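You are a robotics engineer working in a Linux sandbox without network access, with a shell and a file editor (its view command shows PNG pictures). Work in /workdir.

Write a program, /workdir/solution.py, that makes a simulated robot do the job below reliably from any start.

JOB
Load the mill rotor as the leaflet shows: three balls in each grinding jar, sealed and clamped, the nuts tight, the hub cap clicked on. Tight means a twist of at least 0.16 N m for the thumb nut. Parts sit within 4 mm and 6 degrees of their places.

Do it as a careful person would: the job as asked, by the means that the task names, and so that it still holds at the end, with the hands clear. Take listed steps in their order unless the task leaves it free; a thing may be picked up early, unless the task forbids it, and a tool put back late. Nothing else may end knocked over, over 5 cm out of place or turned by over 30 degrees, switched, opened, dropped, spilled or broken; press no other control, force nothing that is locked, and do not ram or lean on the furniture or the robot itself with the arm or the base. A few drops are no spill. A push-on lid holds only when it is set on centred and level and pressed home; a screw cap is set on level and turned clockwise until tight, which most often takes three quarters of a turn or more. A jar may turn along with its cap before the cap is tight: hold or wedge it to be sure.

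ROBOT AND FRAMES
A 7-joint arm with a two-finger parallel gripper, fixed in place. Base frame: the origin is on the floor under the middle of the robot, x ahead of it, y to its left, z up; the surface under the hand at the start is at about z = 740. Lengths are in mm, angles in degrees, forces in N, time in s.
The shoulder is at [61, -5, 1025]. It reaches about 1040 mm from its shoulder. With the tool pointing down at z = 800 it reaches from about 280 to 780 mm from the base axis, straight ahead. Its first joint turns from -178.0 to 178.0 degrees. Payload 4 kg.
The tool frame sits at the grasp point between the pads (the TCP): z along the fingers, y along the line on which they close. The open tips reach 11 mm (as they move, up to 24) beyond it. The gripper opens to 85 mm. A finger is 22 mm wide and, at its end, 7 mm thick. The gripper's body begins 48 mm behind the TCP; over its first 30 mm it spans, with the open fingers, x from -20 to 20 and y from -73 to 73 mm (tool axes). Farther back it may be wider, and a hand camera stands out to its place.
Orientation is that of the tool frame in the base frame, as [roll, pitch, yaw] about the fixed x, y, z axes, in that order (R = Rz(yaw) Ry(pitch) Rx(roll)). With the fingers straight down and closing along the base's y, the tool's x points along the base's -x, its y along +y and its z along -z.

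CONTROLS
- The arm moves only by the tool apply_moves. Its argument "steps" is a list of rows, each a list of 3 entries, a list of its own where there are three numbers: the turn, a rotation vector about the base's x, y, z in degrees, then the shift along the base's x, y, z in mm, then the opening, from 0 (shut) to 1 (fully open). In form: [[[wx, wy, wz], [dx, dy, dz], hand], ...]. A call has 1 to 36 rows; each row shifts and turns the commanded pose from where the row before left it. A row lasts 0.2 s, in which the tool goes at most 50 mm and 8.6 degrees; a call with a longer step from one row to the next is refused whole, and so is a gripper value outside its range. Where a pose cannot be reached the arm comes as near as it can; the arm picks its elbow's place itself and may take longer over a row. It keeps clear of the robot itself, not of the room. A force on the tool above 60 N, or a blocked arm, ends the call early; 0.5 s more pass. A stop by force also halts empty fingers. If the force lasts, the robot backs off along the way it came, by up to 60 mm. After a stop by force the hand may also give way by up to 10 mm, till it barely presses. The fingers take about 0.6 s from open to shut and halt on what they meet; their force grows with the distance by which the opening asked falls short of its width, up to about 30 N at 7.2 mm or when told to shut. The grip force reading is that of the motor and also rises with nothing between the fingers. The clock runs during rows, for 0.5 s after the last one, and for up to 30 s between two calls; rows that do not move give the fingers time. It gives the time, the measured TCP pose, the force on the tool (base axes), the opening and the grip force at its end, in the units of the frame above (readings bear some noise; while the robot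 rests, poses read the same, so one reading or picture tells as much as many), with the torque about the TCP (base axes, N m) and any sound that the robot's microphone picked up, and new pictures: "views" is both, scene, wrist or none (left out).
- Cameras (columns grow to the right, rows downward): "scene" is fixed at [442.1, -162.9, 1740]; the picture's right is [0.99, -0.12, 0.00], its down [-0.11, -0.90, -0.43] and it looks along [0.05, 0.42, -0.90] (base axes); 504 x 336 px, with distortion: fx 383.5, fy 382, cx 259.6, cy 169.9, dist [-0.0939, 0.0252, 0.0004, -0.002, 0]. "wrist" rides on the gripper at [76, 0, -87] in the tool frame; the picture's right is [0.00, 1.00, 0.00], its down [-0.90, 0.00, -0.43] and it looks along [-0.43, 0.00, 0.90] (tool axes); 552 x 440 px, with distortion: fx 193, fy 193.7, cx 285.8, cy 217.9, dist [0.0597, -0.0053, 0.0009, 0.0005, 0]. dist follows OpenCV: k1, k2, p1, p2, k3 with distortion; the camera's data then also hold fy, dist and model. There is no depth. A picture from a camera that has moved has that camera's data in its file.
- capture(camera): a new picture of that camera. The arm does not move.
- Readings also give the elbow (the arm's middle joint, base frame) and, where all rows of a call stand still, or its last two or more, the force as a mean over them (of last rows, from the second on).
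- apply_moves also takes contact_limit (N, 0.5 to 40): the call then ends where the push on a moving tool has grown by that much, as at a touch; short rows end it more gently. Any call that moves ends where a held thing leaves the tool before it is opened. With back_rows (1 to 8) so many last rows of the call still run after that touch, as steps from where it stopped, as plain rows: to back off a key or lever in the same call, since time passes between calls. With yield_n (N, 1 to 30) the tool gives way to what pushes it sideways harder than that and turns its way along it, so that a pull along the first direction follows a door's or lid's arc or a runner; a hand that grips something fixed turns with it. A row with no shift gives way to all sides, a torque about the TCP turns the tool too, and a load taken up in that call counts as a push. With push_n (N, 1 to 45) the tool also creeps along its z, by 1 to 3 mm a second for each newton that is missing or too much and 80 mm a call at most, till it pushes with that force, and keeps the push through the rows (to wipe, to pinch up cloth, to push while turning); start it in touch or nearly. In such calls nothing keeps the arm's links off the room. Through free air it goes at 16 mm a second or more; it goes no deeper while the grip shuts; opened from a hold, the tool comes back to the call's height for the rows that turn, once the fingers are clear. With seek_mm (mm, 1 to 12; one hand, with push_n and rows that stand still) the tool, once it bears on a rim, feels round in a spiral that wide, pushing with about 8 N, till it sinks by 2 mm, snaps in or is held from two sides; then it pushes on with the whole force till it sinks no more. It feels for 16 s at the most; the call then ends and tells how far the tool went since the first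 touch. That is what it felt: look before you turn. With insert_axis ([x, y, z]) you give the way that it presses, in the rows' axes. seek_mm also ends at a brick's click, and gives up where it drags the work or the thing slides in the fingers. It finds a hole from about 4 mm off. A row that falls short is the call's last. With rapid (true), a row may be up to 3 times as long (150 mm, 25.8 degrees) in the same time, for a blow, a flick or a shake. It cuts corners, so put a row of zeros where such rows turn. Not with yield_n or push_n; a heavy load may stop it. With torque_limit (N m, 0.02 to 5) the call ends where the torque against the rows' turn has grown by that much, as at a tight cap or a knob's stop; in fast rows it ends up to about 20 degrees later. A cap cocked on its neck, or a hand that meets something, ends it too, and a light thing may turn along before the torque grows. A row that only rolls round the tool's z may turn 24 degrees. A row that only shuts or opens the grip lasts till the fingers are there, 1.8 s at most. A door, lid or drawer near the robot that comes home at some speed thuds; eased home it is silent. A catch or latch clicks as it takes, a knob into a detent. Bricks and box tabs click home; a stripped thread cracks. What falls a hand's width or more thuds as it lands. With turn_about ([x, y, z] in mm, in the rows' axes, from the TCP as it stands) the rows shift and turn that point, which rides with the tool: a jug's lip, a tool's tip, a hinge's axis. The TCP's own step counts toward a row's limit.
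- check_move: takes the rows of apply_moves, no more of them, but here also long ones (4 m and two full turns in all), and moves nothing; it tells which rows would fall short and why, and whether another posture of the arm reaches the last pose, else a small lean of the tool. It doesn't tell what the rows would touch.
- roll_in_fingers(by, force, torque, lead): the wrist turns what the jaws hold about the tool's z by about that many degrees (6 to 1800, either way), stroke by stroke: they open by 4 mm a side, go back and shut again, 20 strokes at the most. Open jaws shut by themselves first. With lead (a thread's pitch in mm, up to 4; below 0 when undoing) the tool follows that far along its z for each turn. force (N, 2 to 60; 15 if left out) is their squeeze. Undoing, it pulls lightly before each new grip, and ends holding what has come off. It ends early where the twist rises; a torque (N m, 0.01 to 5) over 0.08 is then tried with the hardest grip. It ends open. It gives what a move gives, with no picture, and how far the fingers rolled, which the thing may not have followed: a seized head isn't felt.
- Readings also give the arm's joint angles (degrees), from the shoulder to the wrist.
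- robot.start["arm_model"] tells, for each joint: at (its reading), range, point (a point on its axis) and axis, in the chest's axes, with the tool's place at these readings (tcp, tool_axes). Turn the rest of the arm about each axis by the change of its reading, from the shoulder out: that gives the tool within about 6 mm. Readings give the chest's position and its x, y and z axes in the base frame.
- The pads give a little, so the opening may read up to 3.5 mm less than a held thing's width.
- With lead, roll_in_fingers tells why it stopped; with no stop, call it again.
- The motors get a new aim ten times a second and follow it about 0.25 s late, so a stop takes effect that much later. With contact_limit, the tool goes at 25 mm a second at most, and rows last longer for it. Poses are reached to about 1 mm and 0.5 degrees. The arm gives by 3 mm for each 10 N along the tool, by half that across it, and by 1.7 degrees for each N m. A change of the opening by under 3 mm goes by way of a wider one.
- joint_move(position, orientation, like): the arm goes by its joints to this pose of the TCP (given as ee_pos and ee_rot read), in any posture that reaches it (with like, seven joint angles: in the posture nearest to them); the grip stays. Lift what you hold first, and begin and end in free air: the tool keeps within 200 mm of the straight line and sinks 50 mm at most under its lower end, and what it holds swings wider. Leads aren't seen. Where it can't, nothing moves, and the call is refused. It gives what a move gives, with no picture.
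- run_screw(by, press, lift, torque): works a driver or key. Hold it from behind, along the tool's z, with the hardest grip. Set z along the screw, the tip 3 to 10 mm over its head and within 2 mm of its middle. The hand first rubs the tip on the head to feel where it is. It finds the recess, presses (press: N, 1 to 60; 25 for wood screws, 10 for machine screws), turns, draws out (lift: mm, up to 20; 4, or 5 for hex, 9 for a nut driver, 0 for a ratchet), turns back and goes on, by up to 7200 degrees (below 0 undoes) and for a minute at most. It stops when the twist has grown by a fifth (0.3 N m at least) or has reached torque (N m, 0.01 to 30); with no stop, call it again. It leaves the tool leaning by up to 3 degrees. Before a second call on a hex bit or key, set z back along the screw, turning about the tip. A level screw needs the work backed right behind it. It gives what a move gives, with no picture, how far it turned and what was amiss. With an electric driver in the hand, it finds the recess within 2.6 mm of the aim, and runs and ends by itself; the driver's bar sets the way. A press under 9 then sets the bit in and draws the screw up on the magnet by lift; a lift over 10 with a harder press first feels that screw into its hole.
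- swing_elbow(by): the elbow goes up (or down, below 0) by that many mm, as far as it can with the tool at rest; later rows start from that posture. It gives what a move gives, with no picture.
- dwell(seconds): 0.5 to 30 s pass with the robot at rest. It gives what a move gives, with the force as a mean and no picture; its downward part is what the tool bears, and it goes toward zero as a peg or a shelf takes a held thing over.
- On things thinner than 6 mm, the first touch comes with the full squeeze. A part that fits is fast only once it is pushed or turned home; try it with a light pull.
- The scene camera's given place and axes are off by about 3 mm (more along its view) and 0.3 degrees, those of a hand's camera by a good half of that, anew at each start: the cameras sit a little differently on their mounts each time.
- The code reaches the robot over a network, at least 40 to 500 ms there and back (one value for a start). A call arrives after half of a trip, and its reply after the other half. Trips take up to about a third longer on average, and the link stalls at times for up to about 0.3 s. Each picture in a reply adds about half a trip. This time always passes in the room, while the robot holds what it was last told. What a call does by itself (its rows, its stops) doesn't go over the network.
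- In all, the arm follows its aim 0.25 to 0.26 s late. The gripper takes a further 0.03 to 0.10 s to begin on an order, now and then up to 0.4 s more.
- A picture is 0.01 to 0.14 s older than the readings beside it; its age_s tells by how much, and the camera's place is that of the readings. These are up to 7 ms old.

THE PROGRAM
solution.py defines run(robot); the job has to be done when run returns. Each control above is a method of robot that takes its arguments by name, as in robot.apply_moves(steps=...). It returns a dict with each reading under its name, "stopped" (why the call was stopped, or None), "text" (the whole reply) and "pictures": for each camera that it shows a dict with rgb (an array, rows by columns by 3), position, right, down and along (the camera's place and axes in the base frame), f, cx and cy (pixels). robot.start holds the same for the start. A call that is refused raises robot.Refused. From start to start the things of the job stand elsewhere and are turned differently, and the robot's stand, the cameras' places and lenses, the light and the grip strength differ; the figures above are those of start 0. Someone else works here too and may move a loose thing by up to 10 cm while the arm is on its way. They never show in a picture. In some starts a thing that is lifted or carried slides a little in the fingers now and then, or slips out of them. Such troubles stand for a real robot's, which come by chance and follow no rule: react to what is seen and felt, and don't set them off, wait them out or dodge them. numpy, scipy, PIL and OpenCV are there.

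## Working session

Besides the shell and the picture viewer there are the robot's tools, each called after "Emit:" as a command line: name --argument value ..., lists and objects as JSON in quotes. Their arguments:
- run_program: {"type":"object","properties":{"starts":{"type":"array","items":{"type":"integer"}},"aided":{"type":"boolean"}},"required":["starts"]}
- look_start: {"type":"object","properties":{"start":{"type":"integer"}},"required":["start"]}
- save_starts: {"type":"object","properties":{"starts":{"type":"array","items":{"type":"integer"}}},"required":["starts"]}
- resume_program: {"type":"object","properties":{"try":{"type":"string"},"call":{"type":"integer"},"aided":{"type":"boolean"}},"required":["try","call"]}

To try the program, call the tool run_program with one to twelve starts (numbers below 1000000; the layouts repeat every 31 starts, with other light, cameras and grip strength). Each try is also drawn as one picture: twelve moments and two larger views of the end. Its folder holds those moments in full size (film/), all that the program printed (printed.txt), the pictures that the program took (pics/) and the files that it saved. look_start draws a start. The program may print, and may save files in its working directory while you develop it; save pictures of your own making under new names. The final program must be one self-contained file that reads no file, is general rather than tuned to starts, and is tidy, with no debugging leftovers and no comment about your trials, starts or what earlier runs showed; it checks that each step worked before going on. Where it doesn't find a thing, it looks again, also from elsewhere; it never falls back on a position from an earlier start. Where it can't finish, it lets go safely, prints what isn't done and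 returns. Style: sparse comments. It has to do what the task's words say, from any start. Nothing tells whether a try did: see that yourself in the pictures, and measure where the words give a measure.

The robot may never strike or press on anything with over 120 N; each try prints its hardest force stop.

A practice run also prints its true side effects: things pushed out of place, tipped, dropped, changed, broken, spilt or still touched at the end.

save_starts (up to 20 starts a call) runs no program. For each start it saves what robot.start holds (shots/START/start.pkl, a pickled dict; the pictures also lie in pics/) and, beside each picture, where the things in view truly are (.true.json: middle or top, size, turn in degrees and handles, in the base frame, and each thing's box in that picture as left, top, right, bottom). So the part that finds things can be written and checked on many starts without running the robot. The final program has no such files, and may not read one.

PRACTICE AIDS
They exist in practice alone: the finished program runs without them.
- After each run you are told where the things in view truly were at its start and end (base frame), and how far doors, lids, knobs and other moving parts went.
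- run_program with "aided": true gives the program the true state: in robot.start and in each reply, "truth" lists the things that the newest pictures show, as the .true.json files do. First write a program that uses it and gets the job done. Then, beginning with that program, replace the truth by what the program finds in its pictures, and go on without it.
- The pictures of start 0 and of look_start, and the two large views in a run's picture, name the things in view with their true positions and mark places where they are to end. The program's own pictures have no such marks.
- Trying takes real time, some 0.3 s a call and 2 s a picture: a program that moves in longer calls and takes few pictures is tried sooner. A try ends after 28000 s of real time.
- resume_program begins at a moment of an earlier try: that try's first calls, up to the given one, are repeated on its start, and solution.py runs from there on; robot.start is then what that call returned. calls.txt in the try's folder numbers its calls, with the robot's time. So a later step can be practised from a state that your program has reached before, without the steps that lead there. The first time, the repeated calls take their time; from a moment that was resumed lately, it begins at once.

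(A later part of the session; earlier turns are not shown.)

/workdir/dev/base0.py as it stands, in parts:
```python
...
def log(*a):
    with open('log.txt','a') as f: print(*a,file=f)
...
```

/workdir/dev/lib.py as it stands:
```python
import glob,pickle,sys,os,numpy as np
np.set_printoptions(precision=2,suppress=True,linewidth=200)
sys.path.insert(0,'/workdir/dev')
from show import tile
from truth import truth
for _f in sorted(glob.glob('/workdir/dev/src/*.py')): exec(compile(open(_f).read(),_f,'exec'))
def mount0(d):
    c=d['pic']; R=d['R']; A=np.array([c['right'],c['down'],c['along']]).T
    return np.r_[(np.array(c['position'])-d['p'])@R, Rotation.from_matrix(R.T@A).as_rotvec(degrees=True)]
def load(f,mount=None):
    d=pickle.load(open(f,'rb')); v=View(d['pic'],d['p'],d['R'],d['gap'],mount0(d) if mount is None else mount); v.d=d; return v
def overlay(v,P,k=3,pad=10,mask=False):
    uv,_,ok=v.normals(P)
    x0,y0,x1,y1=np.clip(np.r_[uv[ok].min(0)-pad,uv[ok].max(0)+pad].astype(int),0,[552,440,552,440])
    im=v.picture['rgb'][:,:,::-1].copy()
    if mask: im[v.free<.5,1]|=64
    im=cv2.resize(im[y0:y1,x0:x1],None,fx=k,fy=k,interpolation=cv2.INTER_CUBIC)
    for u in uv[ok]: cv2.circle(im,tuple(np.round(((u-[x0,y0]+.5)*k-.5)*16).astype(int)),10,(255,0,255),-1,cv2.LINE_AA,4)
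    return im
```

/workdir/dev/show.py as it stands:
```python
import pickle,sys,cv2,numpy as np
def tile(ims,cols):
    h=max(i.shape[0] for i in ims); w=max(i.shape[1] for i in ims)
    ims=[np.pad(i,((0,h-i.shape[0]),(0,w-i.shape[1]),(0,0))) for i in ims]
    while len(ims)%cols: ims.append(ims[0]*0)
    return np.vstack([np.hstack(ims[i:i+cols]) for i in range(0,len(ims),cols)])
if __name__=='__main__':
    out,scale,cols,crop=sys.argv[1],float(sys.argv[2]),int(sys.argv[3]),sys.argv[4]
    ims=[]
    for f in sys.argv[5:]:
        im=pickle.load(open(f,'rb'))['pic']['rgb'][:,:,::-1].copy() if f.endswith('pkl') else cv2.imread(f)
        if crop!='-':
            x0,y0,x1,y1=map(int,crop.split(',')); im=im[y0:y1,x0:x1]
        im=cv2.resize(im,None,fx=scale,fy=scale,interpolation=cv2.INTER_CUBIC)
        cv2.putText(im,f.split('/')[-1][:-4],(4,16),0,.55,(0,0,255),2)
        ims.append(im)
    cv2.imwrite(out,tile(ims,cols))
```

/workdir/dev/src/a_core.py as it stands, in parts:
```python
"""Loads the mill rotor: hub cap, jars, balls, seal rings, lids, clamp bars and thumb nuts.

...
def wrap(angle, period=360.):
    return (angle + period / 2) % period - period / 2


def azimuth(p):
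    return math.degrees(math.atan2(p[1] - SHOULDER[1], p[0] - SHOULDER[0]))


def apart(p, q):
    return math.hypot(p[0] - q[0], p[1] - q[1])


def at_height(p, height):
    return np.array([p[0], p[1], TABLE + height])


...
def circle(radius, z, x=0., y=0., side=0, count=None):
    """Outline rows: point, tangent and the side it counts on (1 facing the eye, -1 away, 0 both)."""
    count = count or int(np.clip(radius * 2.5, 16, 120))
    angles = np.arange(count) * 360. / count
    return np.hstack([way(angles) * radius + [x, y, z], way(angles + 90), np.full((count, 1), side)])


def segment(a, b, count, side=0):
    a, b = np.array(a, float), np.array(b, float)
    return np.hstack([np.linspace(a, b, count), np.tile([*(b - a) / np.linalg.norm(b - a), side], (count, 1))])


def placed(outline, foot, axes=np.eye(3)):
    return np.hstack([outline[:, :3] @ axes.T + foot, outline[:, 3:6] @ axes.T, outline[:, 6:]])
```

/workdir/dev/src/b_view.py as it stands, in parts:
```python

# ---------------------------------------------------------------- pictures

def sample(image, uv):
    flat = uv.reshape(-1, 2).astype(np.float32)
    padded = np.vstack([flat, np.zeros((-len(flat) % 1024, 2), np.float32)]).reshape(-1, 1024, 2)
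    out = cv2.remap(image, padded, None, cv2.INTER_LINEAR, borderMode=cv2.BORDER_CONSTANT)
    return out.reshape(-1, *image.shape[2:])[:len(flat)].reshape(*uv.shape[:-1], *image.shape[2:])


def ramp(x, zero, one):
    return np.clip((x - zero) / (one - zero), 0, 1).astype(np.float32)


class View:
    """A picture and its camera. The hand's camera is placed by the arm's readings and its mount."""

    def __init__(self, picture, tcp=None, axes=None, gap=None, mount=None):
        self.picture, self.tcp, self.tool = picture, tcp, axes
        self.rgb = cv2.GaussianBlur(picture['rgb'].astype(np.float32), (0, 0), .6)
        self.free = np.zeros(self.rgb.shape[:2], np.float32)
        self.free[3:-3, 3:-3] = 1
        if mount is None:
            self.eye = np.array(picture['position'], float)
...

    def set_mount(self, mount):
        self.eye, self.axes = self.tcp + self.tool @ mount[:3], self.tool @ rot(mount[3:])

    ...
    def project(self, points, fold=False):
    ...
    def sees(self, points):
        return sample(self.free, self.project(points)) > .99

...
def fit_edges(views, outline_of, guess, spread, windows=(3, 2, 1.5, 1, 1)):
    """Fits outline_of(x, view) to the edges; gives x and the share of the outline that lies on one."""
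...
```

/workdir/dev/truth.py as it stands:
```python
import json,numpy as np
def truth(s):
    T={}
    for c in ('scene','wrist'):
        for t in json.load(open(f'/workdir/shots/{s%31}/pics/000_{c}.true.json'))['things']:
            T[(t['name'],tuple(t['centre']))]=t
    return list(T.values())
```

View /workdir/v/a.png

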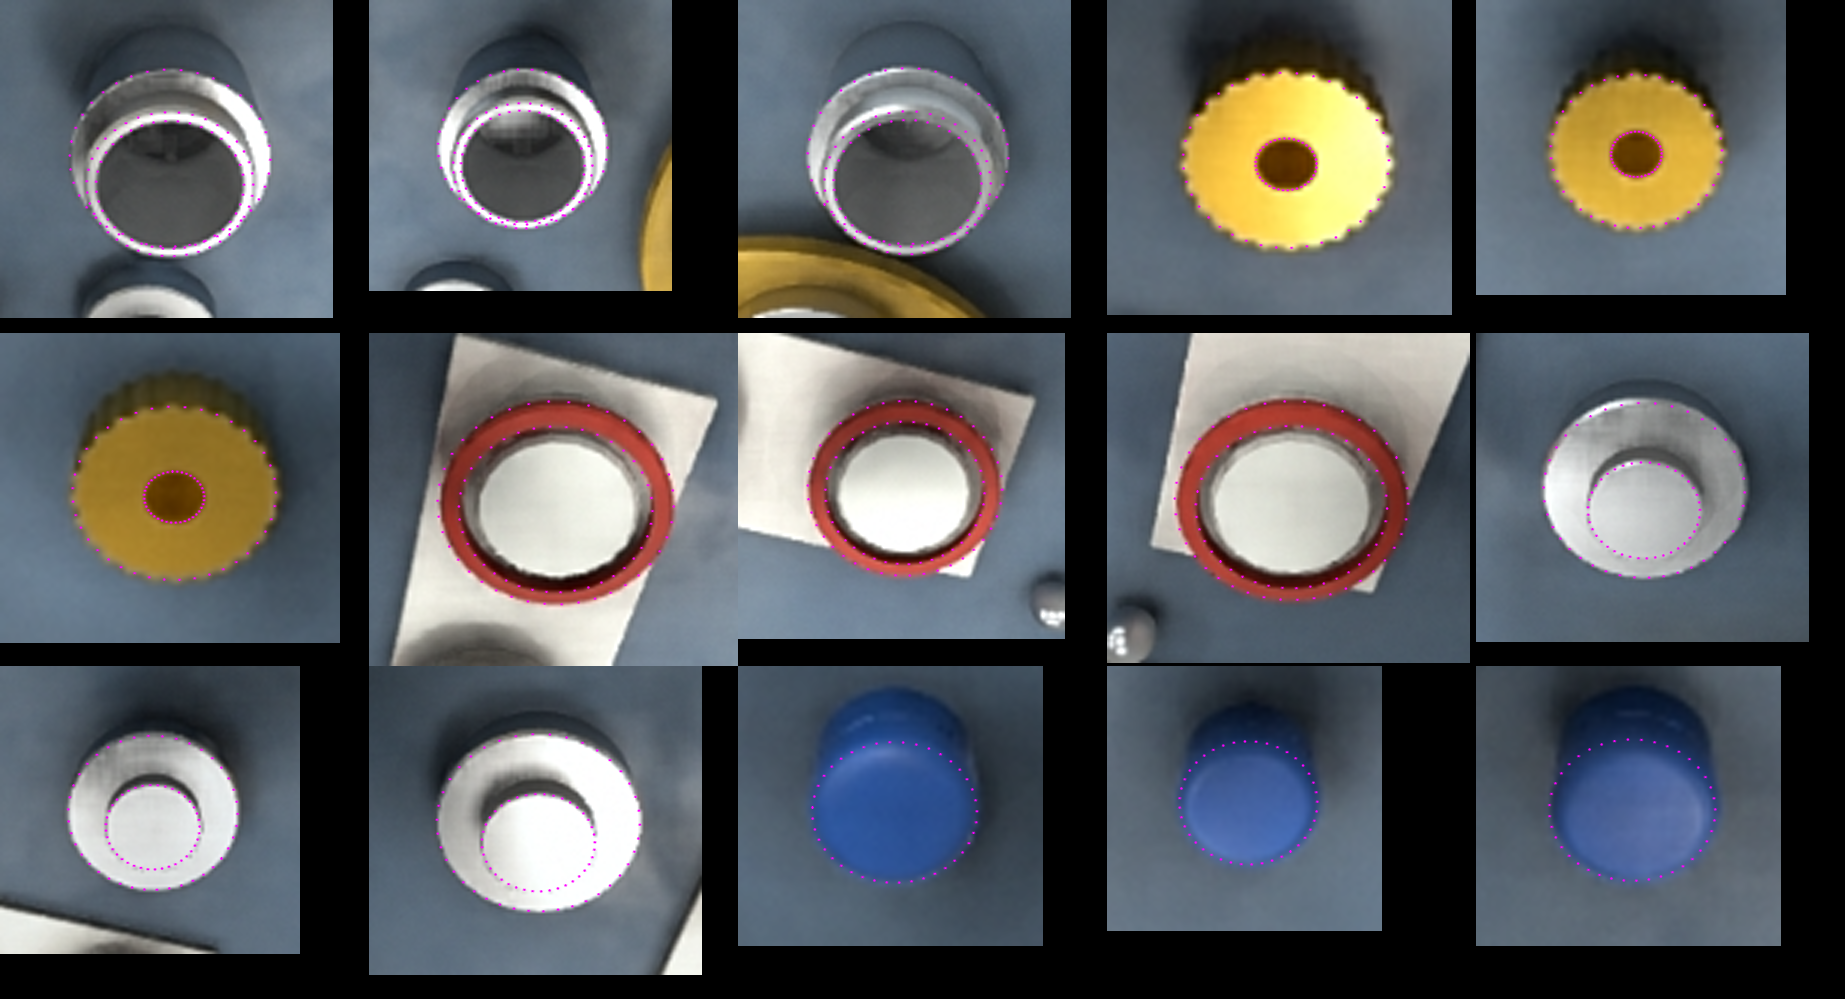

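```bash
cd /workdir/dev; cat > t2.py <<'E'
from lib import *
M=pickle.load(open('M.pkl','rb'))
K={'grinding jar':(10,55),'thumb nut':(9,16),'seal ring':(24.5,21),'grinding jar lid':(19,14),'hub cap':(6,18),'clamp bar':(6,12),'grinding ball':(3,12)}
ims=[]
for s in (1,5,11,12,22,24):
    V=[load(f,M[s][3:]) for f in sorted(glob.glob(f'/workdir/runs/009_start{s}/w*.pkl'))]
    st={}; refs=[]
    for v in V:
        L=np.log(v.rgb+6); u=L[...,2]-L[...,0]; w=L[...,2]-L[...,1]; m=(u>.2)&(u<.7)&(v.free>0)
        ref=np.median(L[m],0); refs.append([ref[2]-ref[0],ref[2]-ref[1],np.exp(ref[1])-6])
        F=np.dstack([u-refs[-1][0],w-refs[-1][1],L[...,1]-ref[1]])
        for t in truth(s):
            if t['name'] in K:
                r,z=K[t['name']]; z+=8*(t['centre'][2]>752 and 'ball' in t['name']); P=circle(r,z)[:,:3]+np.r_[t['centre'][:2],TABLE]
                if v.sees(P).all() and apart(v.eye,P[0])<(v.eye[2]-TABLE):
                    st.setdefault(t['name'][-4:],[]).append(sample(F,v.project(P)).mean(0))
                    if 'ball' in t['name'] and s in (5,22,24):
                        c=v.project(P.mean(0)-4*UP).round().astype(int); im=np.pad(v.picture['rgb'],((14,14),(14,14),(0,0)))[c[1]:c[1]+28,c[0]:c[0]+28,::-1]; ims.append(cv2.resize(im,None,fx=4,fy=4,interpolation=cv2.INTER_CUBIC))
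    print(s,'ref',np.min(refs,0),np.max(refs,0))
    print('   ',*[f'{k} {np.min(a,0)}{np.max(a,0)}'.replace('  ',' ') for k,a in st.items()],sep='|')
cv2.imwrite('/workdir/v/a.png',tile(ims,14))
E
python3 t2.py
```

```text
1 ref [ 0.22  0.1  92.12] [  0.24   0.11 123.77]
   | jar [-0.32 -0.15 -0.36][-0.29 -0.14 -0.22]|ball [-0.3 -0.14 0.21][-0.24 -0.11 0.54]| lid [-0.32 -0.15 0.14][-0.24 -0.11 0.79]| bar [-0.32 -0.16 -0.76][-0.31 -0.15 -0.62]| cap [0.52 0.33 0.01][0.73 0.4 0.11]|ring [-1.2 -0.28 -0.24][-0.9 -0.22 0. ]
5 ref [  0.28   0.11 127.84] [  0.32   0.13 137.42]
   | jar [-0.31 -0.14 -0.57][-0.26 -0.13 -0.24]|ball [-0.34 -0.16 0.2 ][-0.23 -0.1  0.44]|ring [-1.08 -0.25 -0.27][-0.86 -0.18 -0.01]| lid [-0.31 -0.15 0.16][-0.28 -0.12 0.63]| bar [-0.31 -0.16 -0.82][-0.28 -0.14 -0.2 ]| cap [ 0.35 0.25 -0.14][0.78 0.4 0.2 ]
11 ref [  0.21   0.09 107.29] [  0.64   0.38 150.11]
   | jar [-0.76 -0.43 -0.68][-0.32 -0.15 -0.18]|ball [-0.76 -0.44 0.09][-0.26 -0.12 0.52]| bar [-0.79 -0.45 -0.88][-0.36 -0.17 -0.49]|ring [-1.15 -0.29 -0.31][-0.98 -0.25 -0.03]| cap [0.03 0.01 0. ][0.59 0.36 0.2 ]| lid [-0.37 -0.17 0.16][-0.21 -0.09 0.8 ]
12 ref [  0.27   0.11 107.23] [  0.29   0.12 131.76]
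   | jar [-0.29 -0.14 -0.37][-0.26 -0.12 -0.15]|ball [-0.3 -0.14 0.21][-0.23 -0.11 0.5 ]| lid [-0.29 -0.14 0.29][-0.24 -0.11 0.81]| bar [-0.3 -0.15 -0.56][-0.29 -0.14 -0.4 ]|ring [-1.22 -0.28 -0.34][-0.87 -0.21 0.06]| cap [ 0.58 0.34 -0.01][0.72 0.39 0.08]| nut [-1.59 -1.18 -0.09][-0.85 -0.67 0.69]
22 ref [  0.23   0.11 109.32] [  0.25   0.12 135.58]
   | jar [-0.31 -0.15 -0.5 ][-0.28 -0.13 -0.18]|ball [-0.3 -0.14 0.26][-0.25 -0.12 0.58]| bar [-0.33 -0.15 -0.64][-0.3 -0.14 -0.47]|ring [-1.11 -0.27 -0.24][-0.9 -0.22 0.02]| nut [-1.55 -1.16 0.23][-1.34 -1.05 0.6 ]| lid [-0.31 -0.15 0.23][-0.23 -0.12 0.82]
24 ref [ 0.23  0.11 93.52] [  0.27   0.13 104.27]
   | jar [-0.31 -0.15 -0.5 ][-0.26 -0.13 -0.12]|ball [-0.32 -0.16 0.25][-0.23 -0.1  0.53]| lid [-0.31 -0.15 0.18][-0.26 -0.12 0.94]| bar [-0.33 -0.16 -0.65][-0.3 -0.14 -0.5 ]| cap [ 0.47 0.31 -0.03][0.72 0.4 0.18]|ring [-1.09 -0.24 -0.2 ][-0.88 -0.2  0. ]
```

View /workdir/v/a.png

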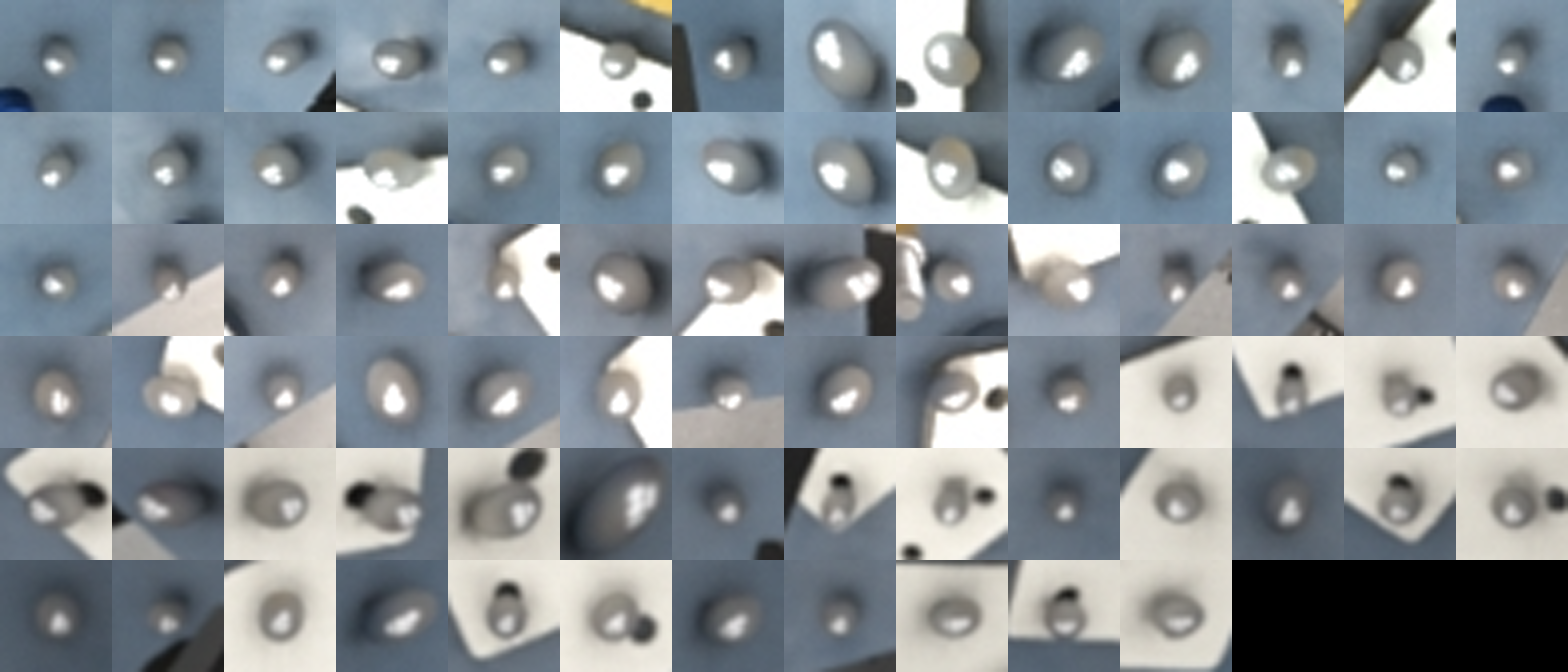

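```bash
cd /workdir/dev; cat > src/a_parts.py <<'E'

# ---------------------------------------------------------------- the parts

# looks: (tint, height, inner radius, outer radius, wanted); grips: (width, lowest tip height)
Kind = namedtuple('Kind', 'name count radius height rests outline looks grips')

BAR_HALF, BAR_HOLE = 56., 43.
BAR_CORNERS = np.array([(11, -52, 0), (11, 52, 0), (7, 56, 0), (-7, 56, 0),
                        (-11, 52, 0), (-11, -52, 0), (-7, -56, 0), (7, -56, 0)], float)
BAR_OUTLINE = np.vstack([segment(BAR_CORNERS[i] + z * UP, BAR_CORNERS[i + 1] + z * UP, (24, 8)[i // 2 % 2], side)
                         for i in (0, 2, 4, 6) for z, side in ((11.5, -1), (.5, 1))]
                        + [circle(5.1, 12, 0, y) for y in (-BAR_HOLE, BAR_HOLE)])

CAP = Kind('hub cap', 1, 12, 18, (0,), np.vstack([circle(11.6, 16.5, side=-1), circle(11.8, .5, side=1)]),
           [('blue', 16, 0, 10, True), ('blue', 16, 16, 22, False)], [(24, 3)])
JAR = Kind('jar', 2, 26, 55, (0,), np.vstack([circle(20, 55), circle(17.7, 55), circle(26, 43.7, side=1)]),
           [('pale', 55, 17.5, 20.5, True), ('white', 55, 11, 15.5, False), ('table', 55, 0, 16, False)],
           [(52, 18), (52, 28)])
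BALL = Kind('ball', 6, 8, 16, (0, 7.5), None,
            [('grey', 8, 0, 7, True), ('grey', 8, 10, 14, False)], [(16, 2)])
RING = Kind('seal ring', 2, 27, 5, (16, 0),
            np.vstack([circle(27, 4.5, side=-1), circle(27, .5, side=1), circle(21.9, 5, side=1)]),
            [('red', 4, 22.5, 26.5, True), ('red', 4, 0, 17, False)], [(54, -2)])
LID = Kind('lid', 2, 26.5, 22, (0,), np.vstack([circle(25.2, 14.3), circle(13.4, 21.8, side=1)]),
           [('pale', 14, 0, 20, True), ('pale', 14, 22, 24.5, True), ('pale', 14, 28, 33, False)],
           [(53, 3), (27, 15.3)])
BAR = Kind('clamp bar', 2, 11, 12, (0,), BAR_OUTLINE,
           [('dark', 12, 0, 10, True), ('dark', 12, 16, 22, False)], [(22, 2)])
NUT = Kind('thumb nut', 4, 14.4, 16, (0,), np.vstack([circle(14.2, 16), circle(4.2, 16)]),
           [('yellow', 16, 6, 13, True), ('yellow', 16, 18, 24, False)], [(28.5, 3)])
KINDS = (JAR, BAR, LID, RING, NUT, CAP, BALL)

ROTOR_RADIUS, DISC_TOP, STATION, POST, STUD_TOP = 100., 22., 58., 43., 116.
ROTOR_RIM = circle(ROTOR_RADIUS, DISC_TOP, side=-1)
ROTOR_OUTLINE = np.vstack([ROTOR_RIM, circle(12.4, 39.1)]
                          + [circle(r, 36, x, count=50) for r in (26.7, 32.2) for x in (-STATION, STATION)])


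class Part:
    def __init__(self, kind, foot, yaw=0., score=0.):
        self.kind, self.foot, self.yaw, self.score = kind, np.array(foot, float), yaw, score

    def outline(self, view, foot, axes):
        if self.kind is not BALL:
            return placed(self.kind.outline, foot, axes)
        centre = foot + axes[:, 2] * BALL.radius
        ray = (view.eye - centre) / np.linalg.norm(view.eye - centre)
        side = np.cross(ray, view.axes[:, 0])
        side /= np.linalg.norm(side)
        return placed(circle(BALL.radius, 0, count=24), centre, np.stack([side, np.cross(ray, side), ray], 1))

    def distance(self, points):
        """Level distance of points from the part's upright axis, or from a bar's middle line."""
        d = points[..., :2] - self.foot[:2]
        if self.kind is BAR:
            along = way(self.yaw + 90)[:2]
            d = d - np.clip(d @ along, -BAR_HALF + 7, BAR_HALF - 7)[..., None] * along
        return np.linalg.norm(d, axis=-1)

E
python3 - <<'E'
s=open('/workdir/dev/src/b_view.py').read()
s=s.replace('''class View:
''','''TINTS = {
    'table': lambda warm, rosy, light: ramp(warm, .2, .12) * ramp(warm, -.35, -.25),
    'grey': lambda warm, rosy, light: (ramp(warm, .1, .2) * ramp(warm, .65, .5)
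                                       * ramp(light, -.45, -.25) * ramp(light, .65, .5)),
    'pale': lambda warm, rosy, light: ramp(warm, .1, .18) * ramp(warm, .55, .42) * ramp(light, -.15, .1),
    'white': lambda warm, rosy, light: ramp(warm, .1, .18) * ramp(warm, .7, .55) * ramp(light, .25, .45),
    'dark': lambda warm, rosy, light: ramp(warm, .1, .2) * ramp(warm, .6, .5) * ramp(light, -.1, -.35),
    'yellow': lambda warm, rosy, light: ramp(warm - rosy, .45, .65),
    'red': lambda warm, rosy, light: ramp(rosy, .35, .55) * ramp(warm - rosy, .6, .45),
    'blue': lambda warm, rosy, light: ramp(warm, -.2, -.35),
}


class View:
''')
s=s.replace('''    def set_mount(self, mount):''','''    def balance(self, table=None):
        """Expresses the colours against the table's, of which the logarithm is given."""
        log = np.log(self.rgb + 6) - (np.zeros(3) if table is None else table).astype(np.float32)
        warm, rosy, light = log[..., 0] - log[..., 2], log[..., 0] - log[..., 1], log[..., 1]
        on_table = (abs(warm) < .1) & (self.free > 0)
        if on_table.sum() > 2000:
            light = light - np.median(light[on_table])
        self.colours = np.dstack([warm, rosy, light, self.free])
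        return self

    def tint(self, name, points):
        """How much the points show a tint, and how good the view of them is."""
        *colour, free = np.moveaxis(sample(self.colours, self.project(points)), -1, 0)
        back = self.eye - points
        square = (back ** 2).sum(-1)
        steep = back[..., 2] ** 2 / square
        return TINTS[name](*colour), (free > .99) * (steep > .25) * steep ** 2 * 1e5 / square

    def set_mount(self, mount):''')
open('/workdir/dev/src/b_view.py','w').write(s)
E
cat > src/c_find.py <<'E'

# ---------------------------------------------------------------- finding things

class Grid:
    """A square of level cells."""

    def __init__(self, centre, half, cell):
        self.origin, self.cell = np.array(centre[:2]) - half, cell
        steps = np.arange(0, 2 * half + 1e-6, cell)
        self.xy = np.stack(np.meshgrid(*(o + steps for o in self.origin), indexing='ij'), -1)

    def points(self, height):
        return np.dstack([self.xy, np.full(self.xy.shape[:2], TABLE + height)])

    def read(self, image, points):
        index = np.clip(np.round((points[..., :2] - self.origin) / self.cell).astype(int), 0, len(image) - 1)
        return image[index[..., 0], index[..., 1]]

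    def disc(self, radius):
        return cv2.getStructuringElement(cv2.MORPH_ELLIPSE, (2 * round(radius / self.cell) + 1,) * 2)

    def mosaic(self, views, tint, height):
        """A tint on a level plane, as the views' weighted mean, and the weight."""
        shares, weights = np.array([v.tint(tint, self.points(height)) for v in views]).swapaxes(0, 1)
        return (shares * weights).sum(0) / (weights.sum(0) + 1e-6), weights.sum(0)

    def open_table(self, views, height):
        """Cells through which some view shows the bare table."""
        found = [v.tint('table', self.points(height)) for v in views]
        return np.any([(share > .6) & (weight > 0) for share, weight in found], 0)

    def band_mean(self, image, shape, inner, outer):
        reach = round((outer + (BAR_HALF if shape.kind is BAR else 0)) / self.cell) + 1
        distance = shape.distance(Grid((0, 0), reach * self.cell, self.cell).xy)
        kernel = np.clip(np.minimum(distance - inner + self.cell * (inner == 0), outer - distance)
                         / self.cell + .5, 0, 1)
        return cv2.filter2D(image.astype(np.float32), -1, kernel / kernel.sum())

    def peaks(self, score, least, spacing, most):
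        tops = np.argwhere((score >= cv2.dilate(score, self.disc(spacing))) & (score > least))
        return sorted(map(tuple, tops), key=lambda i: -score[i])[:most]


def refine(part, views, spread_z=.01):
    """Fits a part that stands upright to the edges in the views; gives the share that fits."""
    def outline_of(x, view):
        return part.outline(view, x[:3], rot(UP * x[3]))

    x, share = fit_edges(views, outline_of, [*part.foot, part.yaw], [3, 3, spread_z, 5 if part.kind is BAR else .01],
                         (2, 1.5, 1.2, 1, 1))
    part.foot, part.yaw = x[:3], x[3]
    return share


def find_parts(views, grid, kind, rests, allowed=True):
    """Parts of a kind that stand at one of the heights, the likeliest first."""
    found = []
    for rest in rests:
        mosaics = {look[:2]: grid.mosaic(views, look[0], rest + look[1]) for look in kind.looks}
        yaws = np.arange(0, 180, 6.) if kind is BAR else [0.]
        scores = np.ones((len(yaws), *grid.xy.shape[:2]), np.float32)
        for score, yaw in zip(scores, yaws):
            for tint, height, inner, outer, wanted in kind.looks:
                share, weight = mosaics[tint, height]
                shape = Part(kind, (0, 0, 0), yaw)
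                seen = grid.band_mean(weight > 0, shape, inner, outer)
                mean = grid.band_mean(share, shape, inner, outer) / np.maximum(seen, .5)
                score *= (mean if wanted else 1 - mean) * (seen > .4)
        best = scores.max(0) * allowed
        for i in grid.peaks(best.astype(np.float32), .15, kind.radius, 2 * kind.count + 6):
            part = Part(kind, at_height(grid.xy[i], rest), yaws[scores[:, i[0], i[1]].argmax()])
            top = (part.foot + UP * kind.height)[None]
            weights = [v.tint('table', top)[1][0] for v in views]
            good = [views[k] for k in np.argsort(weights)[-4:] if weights[k] > .1 * max(weights)]
            if good:
                share = refine(part, good, 1. if kind is BALL and len(good) > 1 else .01)
                part.score = share * math.sqrt(best[i])
                part.dbg = (round(share, 2), round(float(best[i]), 2), len(good))  #DBG
                found.append(part)
    return distinct(found)


def distinct(parts):
    kept = []
    for part in sorted(parts, key=lambda p: -p.score):
        if all(max(p.distance(part.foot), 0) > .7 * (p.kind.radius + part.kind.radius) for p in kept):
            kept.append(part)
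    return kept


def spot_rotor(views):
    """The middle of the largest yellow disc, roughly, or None."""
    grid = Grid(SHOULDER + [450, 0, 0], 700, 5)
    yellow = np.max([share * (weight > 0) for share, weight in
                     (v.tint('yellow', grid.points(DISC_TOP)) for v in views)], 0)
    shape = Part(NUT, (0, 0, 0))
    score = grid.band_mean(yellow, shape, 0, ROTOR_RADIUS) - grid.band_mean(yellow, shape, 110, 130)
    tops = grid.peaks(score, .2, ROTOR_RADIUS, 1)
    return at_height(grid.xy[tops[0]], 0) if tops else None


def rotor_yaw(views, centre):
    """The direction in which the two sockets break the disc's yellow."""
    band = np.vstack([circle(29.5, 36, x) for x in (-STATION, STATION)])[:, :3]
    yaws = np.arange(0, 180, 1.)
    points = np.array([band @ rot(UP * yaw).T + centre for yaw in yaws])
    shares, weights = np.array([v.tint('yellow', points) for v in views]).swapaxes(0, 1)
    return yaws[((shares * weights).sum((0, 2)) / (weights.sum((0, 2)) + 1e-6)).argmin()]


def find_leaflet(views, centre):
    """The direction from the rotor square to the leaflet's foot, and that foot's distance."""
    grid = Grid(centre, 360, 2)
    table, white = grid.mosaic(views, 'table', 0)[0], grid.mosaic(views, 'white', 0)[0]
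    best = (-1, 0, 0)
    depths = np.arange(104, 260, 2.)
    for angle in azimuth(centre) + np.arange(-110, 110, 1.):
        line = centre + depths[:, None, None] * way(angle) + np.linspace(-180, 180, 60)[:, None] * way(angle + 90)
        step = 3 * way(angle)
        score = (grid.read(table, line - step) * grid.read(white, line + step) * grid.read(white, line + 12 * step))
        best = max(best, (score.mean(1).max(), angle, depths[score.mean(1).argmax()]))
    return best[1:] if best[0] > .15 else None

E
cat > t3.py <<'E'
from lib import *
import time
M=pickle.load(open('M.pkl','rb'))
N={'grinding jar':JAR,'thumb nut':NUT,'seal ring':RING,'grinding jar lid':LID,'hub cap':CAP,'clamp bar':BAR,'grinding ball':BALL}
def views(s):
    V=[load(f,M[s][3:]) for f in sorted(glob.glob(f'/workdir/runs/009_start{s}/w*.pkl'))]
    c=at_height(M[s],0); P=circle(112,0)[:,:3]+c; ref=np.median(np.log(sample(V[0].rgb,V[0].project(P))[V[0].sees(P)]+6),0)
    return [v.balance(ref) for v in V],c
if __name__=='__main__':
  err=[]
  for s in range(31):
    st=pickle.load(open(f'/workdir/shots/{s}/start.pkl','rb')); c=spot_rotor([View(st['pictures']['scene']).balance()])
    r=[t for t in truth(s) if t['name']=='mill rotor'][0]; err.append(None if c is None else round(apart(c,r['centre'])))
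  print(err)
  for s in (1,5,11,12,22,24):
    V,c=views(s); t=time.time()
    print(s,spot_rotor(V[:1])-c,round(wrap(rotor_yaw(V[:3],c)-M[s][2],180),1),find_leaflet(V[:3],c))
    ang,dep=find_leaflet(V[:3],c)
    g=Grid(c,480,2); d=g.xy-c[:2]; allowed=(np.linalg.norm(d,axis=-1)>100)&(d@way(ang)[:2]<dep+10)
    for k in KINDS:
        F=find_parts(V,g,k,k.rests,allowed); T=[t for t in truth(s) if N.get(t['name']) is k]
        def tag(p):
            e=[apart(p.foot,t['centre']) for t in T]; i=np.argmin(e) if e else 0
            return f"{p.score:.2f}{'*%.0f,%.0f'%(e[i],p.foot[2]-T[i]['foot_top_z'][0]) if e and e[i]<12 else p.dbg+(round((p.foot-c)@way(ang-90)),round((p.foot-c)@way(ang)))}".replace('np.float64','').replace(' ','')
        print('  ',k.name,len(T),*[tag(p) for p in F[:k.count+2]])
    print(time.time()-t)
E
python3 t3.py
```

```text
[7, 8, 12, 8, 9, 9, 11, 7, 9, 17, 10, 9, 6, 3, 11, 2, 2, 10, 8, 7, 9, 13, 1, 4, 6, 5, 4, 3, 9, 11, 6]
1 [0.31 0.86 0.  ] -2.7 (np.float64(44.86491691436915), np.float64(142.0))
   jar 2 0.15((0.15),1.0,1,-354,122) 0.06((0.07),1.0,1,-362,67) 0.06((0.06),1.0,1,332,-270) 0.02((0.02),1.0,1,-552,33)
   clamp bar 2 0.53*1,0 0.53*0,0 0.18((0.25),0.54,1,-16,-458) 0.17((0.26),0.42,3,-268,-279)
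   lid 2 0.62*0,-0 0.49*1,-0 0.09((0.16),0.32,1,151,154) 0.08((0.14),0.36,4,8,-162)
   seal ring 2 0.56*1,-0 0.50*0,-0 0.10((0.21),0.25,4,-237,-197) 0.09((0.18),0.27,4,-234,-157)
   thumb nut 0 0.87((0.88),0.98,3,159,-102) 0.70((0.71),0.97,4,155,-174) 0.68((0.7),0.96,2,152,-48) 0.60((0.61),0.97,4,214,-223) 0.15((0.24),0.42,2,273,-128) 0.12((0.17),0.51,2,-143,152)
   hub cap 1 0.59*1,0
   ball 6 0.38*3,-0 0.34((0.48),0.5,2,269,-201) 0.34((0.46),0.54,1,371,-213) 0.30((0.42),0.53,1,347,-191) 0.29*1,0 0.29*4,0 0.28((0.38),0.58,3,-261,-148) 0.28*0,0
6.3524181842803955
5 [ 2.56 -1.94  0.  ] -3.4 (np.float64(-44.491519290632084), np.float64(130.0))
   jar 2 0.17((0.28),0.35,1,365,-56) 0.13((0.23),0.33,2,359,-195) 0.12((0.22),0.27,3,290,-121) 0.10((0.17),0.37,4,-52,130)
   clamp bar 2 0.42*0,0 0.40*1,0 0.09((0.21),0.19,3,276,-141) 0.09((0.21),0.19,1,624,-24)
   lid 2 0.14((0.3),0.21,2,374,-210) 0.10((0.21),0.25,3,-206,-164) 0.08((0.14),0.29,3,169,141) 0.05((0.1),0.25,4,5,140)
   seal ring 2 0.59*1,-0 0.55*0,0 0.13((0.26),0.25,2,-216,-138) 0.10((0.19),0.24,3,-215,-181)
   thumb nut 0 0.89((0.9),0.98,2,288,103) 0.86((0.88),0.97,4,228,-167) 0.85((0.86),0.98,4,231,-109) 0.80((0.86),0.86,4,157,-225) 0.17((0.25),0.45,4,-89,139) 0.13((0.18),0.52,2,118,139)
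   hub cap 1 0.59*0,0 0.00((0.0),0.15,1,-245,98)
   ball 6 0.62*1,0 0.40((0.5),0.64,1,451,86) 0.37((0.52),0.5,2,360,-198) 0.30((0.44),0.46,2,394,-220) 0.30((0.43),0.48,3,297,-115) 0.29((0.44),0.44,2,441,-118) 0.29((0.42),0.47,2,378,-193) 0.24((0.35),0.49,4,-150,-135)
6.300494432449341
11 [2.24 1.46 0.  ] -2.9 NoneTraceback (most recent call last):
  File "/workdir/dev/t3.py", line 18, in <module>
    ang,dep=find_leaflet(V[:3],c)
    ^^^^^^^
TypeError: cannot unpack non-iterable NoneType object
```

```bash
cd /workdir/dev; cat > t4.py <<'E'
from t3 import *
ims=[]
for s in map(int,sys.argv[1:]):
    V,c=views(s); g=Grid(c,400,2)
    def rgbm(z):
        P=g.points(z); W=np.array([v.tint('table',P)[1] for v in V]); I=np.array([sample(v.rgb,v.project(P)) for v in V])
        return ((I*W[...,None]).sum(0)/(W.sum(0)[...,None]+1e-6))[::-1,::-1,::-1].astype(np.uint8)
    def cls(a,b,c_,z): return (np.dstack([g.mosaic(V,k,z)[0] for k in (a,b,c_)])[::-1,::-1]*255).astype(np.uint8)
    ims+=[rgbm(10),cls('table','grey','white',8),cls('table','dark','pale',55),np.dstack([g.open_table(V,0)[::-1,::-1]*255]*3).astype(np.uint8)]
cv2.imwrite('/workdir/v/a.png',cv2.resize(tile(ims,4),None,fx=1.2,fy=1.2))
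E
python3 t4.py 5 11 1
```

```text
(no output)
```

View /workdir/v/a.png

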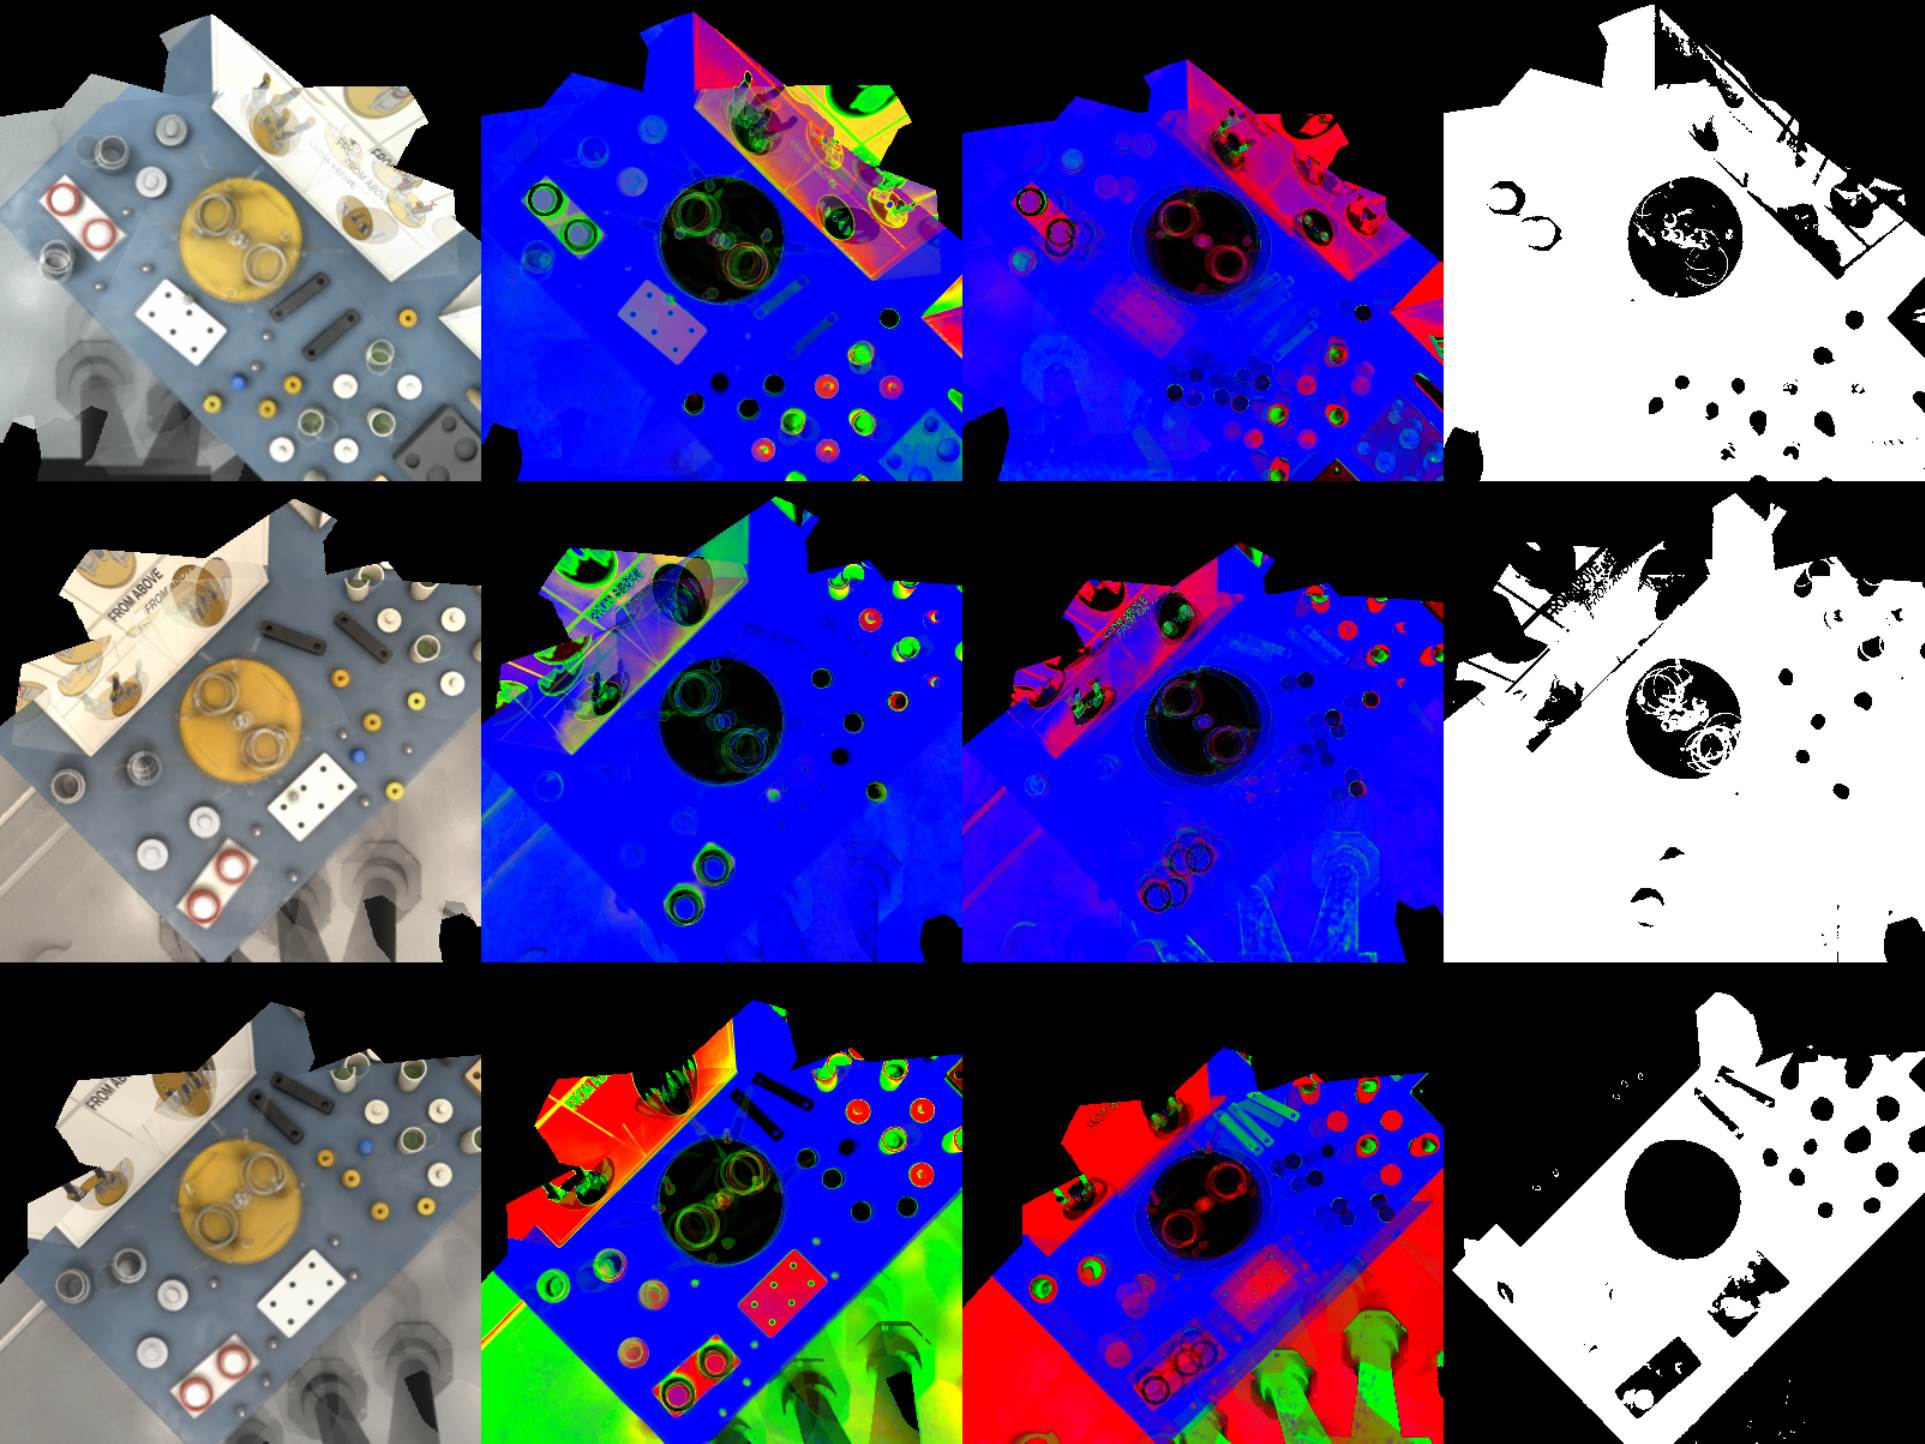

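```bash
cd /workdir/dev; python3 - <<'E'
s=open('src/b_view.py').read()
s=s.replace("""        self.colours = np.dstack([warm, rosy, light, self.free])""","""        if table is not None:
            warm = np.where(light > .4, np.maximum(warm, .3 * ramp(light, .4, .55)), warm)
        self.colours = np.dstack([warm, rosy, light, self.free])""")
open('src/b_view.py','w').write(s)
s=open('src/c_find.py').read()
s=s.replace('''def rotor_yaw(''','''def table_colour(views, centre):
    """The logarithm of the table's colour: the bluer half of what surrounds the rotor."""
    points = np.vstack([circle(r, 0)[:, :3] for r in range(125, 230, 5)]) + centre
    log = np.log(np.vstack([sample(v.rgb, v.project(points))[v.sees(points)] for v in views]) + 6)
    blue = log[:, 2] - log[:, 0]
    return np.median(log[blue > np.median(blue)], 0)


def rotor_yaw(''')
s=s.replace('''    shares, weights = np.array([v.tint('yellow', points) for v in views]).swapaxes(0, 1)
    return yaws[((shares * weights).sum((0, 2)) / (weights.sum((0, 2)) + 1e-6)).argmin()]''','''    shares, weights = np.array([v.tint('yellow', points) for v in views]).swapaxes(0, 1)
    yellow = (shares * weights).sum((0, 2)) / (weights.sum((0, 2)) + 1e-6)
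    return yaws[ndimage.gaussian_filter1d(yellow, 2, mode='wrap').argmin()]''')
open('src/c_find.py','w').write(s)
s=open('t3.py').read()
s=s.replace("P=circle(112,0)[:,:3]+c; ref=np.median(np.log(sample(V[0].rgb,V[0].project(P))[V[0].sees(P)]+6),0)","ref=table_colour(V[:3],c)")
open('t3.py','w').write(s)
E
python3 t4.py 5 11 1;python3 t3.py
```

```text
[7, 8, 12, 8, 9, 9, 11, 7, 9, 17, 10, 9, 6, 3, 11, 2, 2, 10, 8, 7, 9, 13, 1, 4, 6, 5, 4, 3, 9, 11, 6]
1 [0.31 0.86 0.  ] 0.3 (np.float64(44.86491691436915), np.float64(142.0))
   jar 2 0.15((0.15),1.0,1,-354,122) 0.05((0.05),1.0,2,-419,-259) 0.03((0.03),1.0,2,-519,-101) 0.03((0.03),1.0,2,235,-352)
   clamp bar 2 0.55*1,0 0.55*0,0 0.18((0.25),0.53,1,-16,-458) 0.17((0.26),0.42,3,-268,-279)
   lid 2 0.78*0,-0 0.61*1,-0 0.20((0.33),0.38,3,-283,-178) 0.09((0.14),0.38,4,8,-162)
   seal ring 2 0.57*1,-0 0.51*0,-0 0.11((0.21),0.27,4,-237,-197) 0.10((0.18),0.29,4,-234,-157)
   thumb nut 0 0.87((0.88),0.98,3,159,-102) 0.70((0.71),0.98,4,155,-174) 0.68((0.7),0.96,2,152,-48) 0.60((0.61),0.97,4,214,-223) 0.17((0.24),0.53,2,273,-128) 0.14((0.22),0.38,2,274,32)
   hub cap 1 0.59*1,0
   ball 6 0.44*3,-0 0.38*4,0 0.37*1,0 0.34*0,0 0.34((0.48),0.51,2,269,-201) 0.32*0,0 0.30((0.42),0.53,1,341,-62) 0.30((0.42),0.53,1,376,-216)
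6.066847801208496
5 [ 2.56 -1.94  0.  ] -0.4 (np.float64(-44.491519290632084), np.float64(128.0))
   jar 2 0.64*1,-0 0.55*0,-0 0.08((0.08),0.88,1,-414,-216) 0.07((0.07),0.94,1,-325,-88)
   clamp bar 2 0.74*0,0 0.70*1,0 0.19((0.26),0.51,2,584,-14) 0.10((0.15),0.5,1,611,-34)
   lid 2 0.80*0,-0 0.50*1,-0 0.22((0.37),0.38,2,-261,-164) 0.11((0.18),0.4,1,27,-442)
   seal ring 2 0.60*1,-0 0.56*0,0 0.14((0.26),0.28,2,-216,-138) 0.10((0.19),0.27,3,-215,-181)
   thumb nut 0 0.90((0.9),0.99,2,288,103) 0.87((0.88),0.98,4,228,-167) 0.86((0.86),0.99,4,231,-109) 0.82((0.86),0.91,4,157,-225) 0.16((0.24),0.44,3,293,-132) 0.15((0.22),0.46,2,377,-52)
   hub cap 1 0.60*0,0
   ball 6 0.76*1,0 0.46*1,-0 0.44*1,-0 0.42*1,-0 0.35((0.48),0.53,2,294,-200) 0.35((0.46),0.58,1,326,-268) 0.34((0.38),0.84,1,206,-469) 0.34((0.46),0.56,1,55,-444)
5.8398942947387695
11 [2.24 1.46 0.  ] 0.1 (np.float64(44.69117453958065), np.float64(138.0))
   jar 2 0.12((0.12),1.0,1,-385,132) 0.04((0.04),1.0,2,265,-417) 0.03((0.03),1.0,1,-446,85) 0.03((0.03),1.0,2,-473,30)
   clamp bar 2 0.81*0,0 0.76*1,0 0.18((0.25),0.52,1,-67,-420) 0.16((0.23),0.47,3,-149,-282)
   lid 2 0.75*1,-0 0.66*0,-0 0.13((0.22),0.37,1,-362,-256) 0.12((0.19),0.38,4,-46,-154)
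   seal ring 2 0.53*1,-0 0.51*1,-0 0.14((0.24),0.31,4,-221,-148) 0.11((0.2),0.3,4,-216,-187)
   thumb nut 0 0.95((0.95),0.99,3,169,-66) 0.86((0.9),0.9,2,232,-181) 0.80((0.81),0.98,4,155,-156) 0.75((0.77),0.94,3,102,-262) 0.22((0.3),0.53,2,301,-130) 0.19((0.25),0.55,2,-115,148)
   hub cap 1 0.69*1,-0
   ball 6 0.69*0,-0 0.40*1,1 0.36*0,0 0.34((0.46),0.54,2,-295,142) 0.32*3,-0 0.29((0.39),0.58,4,-248,-146) 0.29((0.38),0.62,1,-349,-276) 0.29*1,-0
5.906892776489258
12 [ 1.36 -1.62  0.  ] -0.1 (np.float64(44.92842038215911), np.float64(150.0))
   jar 2 0.14((0.14),0.97,1,-330,120) 0.07((0.07),1.0,1,-402,-217) 0.05((0.05),0.99,2,-483,-197) 0.05((0.05),1.0,1,295,-252)
   clamp bar 2 0.91*1,-0 0.62*1,0 0.23((0.33),0.47,3,-144,-270) 0.18((0.27),0.43,1,-280,-269)
   lid 2 0.80*0,0 0.78*1,0 0.16((0.27),0.34,4,-252,-156) 0.15((0.24),0.41,1,307,38)
   seal ring 2 0.57*0,0 0.55*0,0 0.11((0.21),0.29,4,-199,-146) 0.09((0.16),0.28,4,-210,-184)
   thumb nut 1 0.91((0.93),0.97,4,146,-145) 0.86*1,0 0.81((0.82),0.98,3,190,-69) 0.44((0.66),0.44,2,247,-177) 0.17((0.24),0.54,2,-103,160) 0.12((0.17),0.48,2,312,-118)
   hub cap 1 0.63*1,0
   ball 5 0.45*1,-8 0.41*2,-0 0.40*1,1 0.38*1,1 0.34((0.39),0.75,3,181,35) 0.33((0.42),0.62,1,-349,-305) 0.32*3,0 0.27((0.38),0.53,4,-143,-150)
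6.030934572219849
22 [ 1.19 -0.47  0.  ] 0.4 (np.float64(45.36258305229402), np.float64(146.0))
   jar 2 0.07((0.07),1.0,1,292,-259) 0.04((0.04),1.0,1,160,-520) 0.02((0.02),1.0,2,-500,34) 0.01((0.01),1.0,2,-464,-37)
   clamp bar 2 0.81*1,-0 0.74*0,-0 0.25((0.31),0.62,1,-362,-243) 0.18((0.25),0.52,1,-113,-416)
   lid 2 0.80*0,0 0.73*0,0 0.19((0.32),0.34,4,-254,-184) 0.09((0.15),0.37,4,-73,-147)
   seal ring 2 0.51*0,-0 0.43*1,-0 0.12((0.22),0.28,4,-207,-203) 0.11((0.2),0.3,4,-205,-162)
   thumb nut 1 0.92*1,-0 0.86((0.87),0.97,4,168,-223) 0.69((0.7),0.97,3,183,106) 0.20((0.33),0.34,1,369,-207) 0.18((0.25),0.51,2,286,-121) 0.15((0.22),0.48,2,-128,154)
   hub cap 1 0.80*2,0 0.27((0.31),0.77,1,224,105)
   ball 5 0.45*0,0 0.43*1,-1 0.33*1,-0 0.33((0.35),0.89,3,141,-122) 0.31((0.42),0.54,2,268,-129) 0.30((0.42),0.53,1,342,-203) 0.26*2,0 0.25((0.34),0.53,4,-255,-149)
6.008896827697754
24 [-0.02  0.48  0.  ] 0.2 (np.float64(45.33057130326827), np.float64(128.0))
   jar 2 0.05((0.05),1.0,1,-326,58) 0.00((0.0),1.0,1,271,-342) 0.00((0.0),1.0,2,-434,-10)
   clamp bar 2 0.57*1,0 0.48*1,0 0.18((0.25),0.54,1,3,-421) 0.16((0.23),0.46,3,-100,-289)
   lid 2 0.84*0,-0 0.72*1,-0 0.19((0.31),0.36,3,-265,-203) 0.11((0.19),0.36,3,292,-216)
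   seal ring 2 0.44*1,-0 0.33*2,-0 0.10((0.2),0.27,4,-219,-221) 0.10((0.19),0.29,4,-216,-180)
   thumb nut 0 0.78((0.78),0.99,4,138,-18) 0.65((0.67),0.94,4,193,-137) 0.64((0.65),0.99,3,177,76) 0.24((0.24),0.95,1,253,133) 0.15((0.24),0.39,2,308,13) 0.14((0.21),0.47,3,-107,136)
   hub cap 1 0.56*1,0
   ball 6 0.71*0,3 0.59((0.78),0.57,1,381,12) 0.54*1,0 0.50*0,-1 0.38*2,-0 0.34((0.42),0.67,1,453,-89) 0.29((0.38),0.58,1,370,-75) 0.28((0.38),0.54,2,289,-138)
6.230208873748779
```

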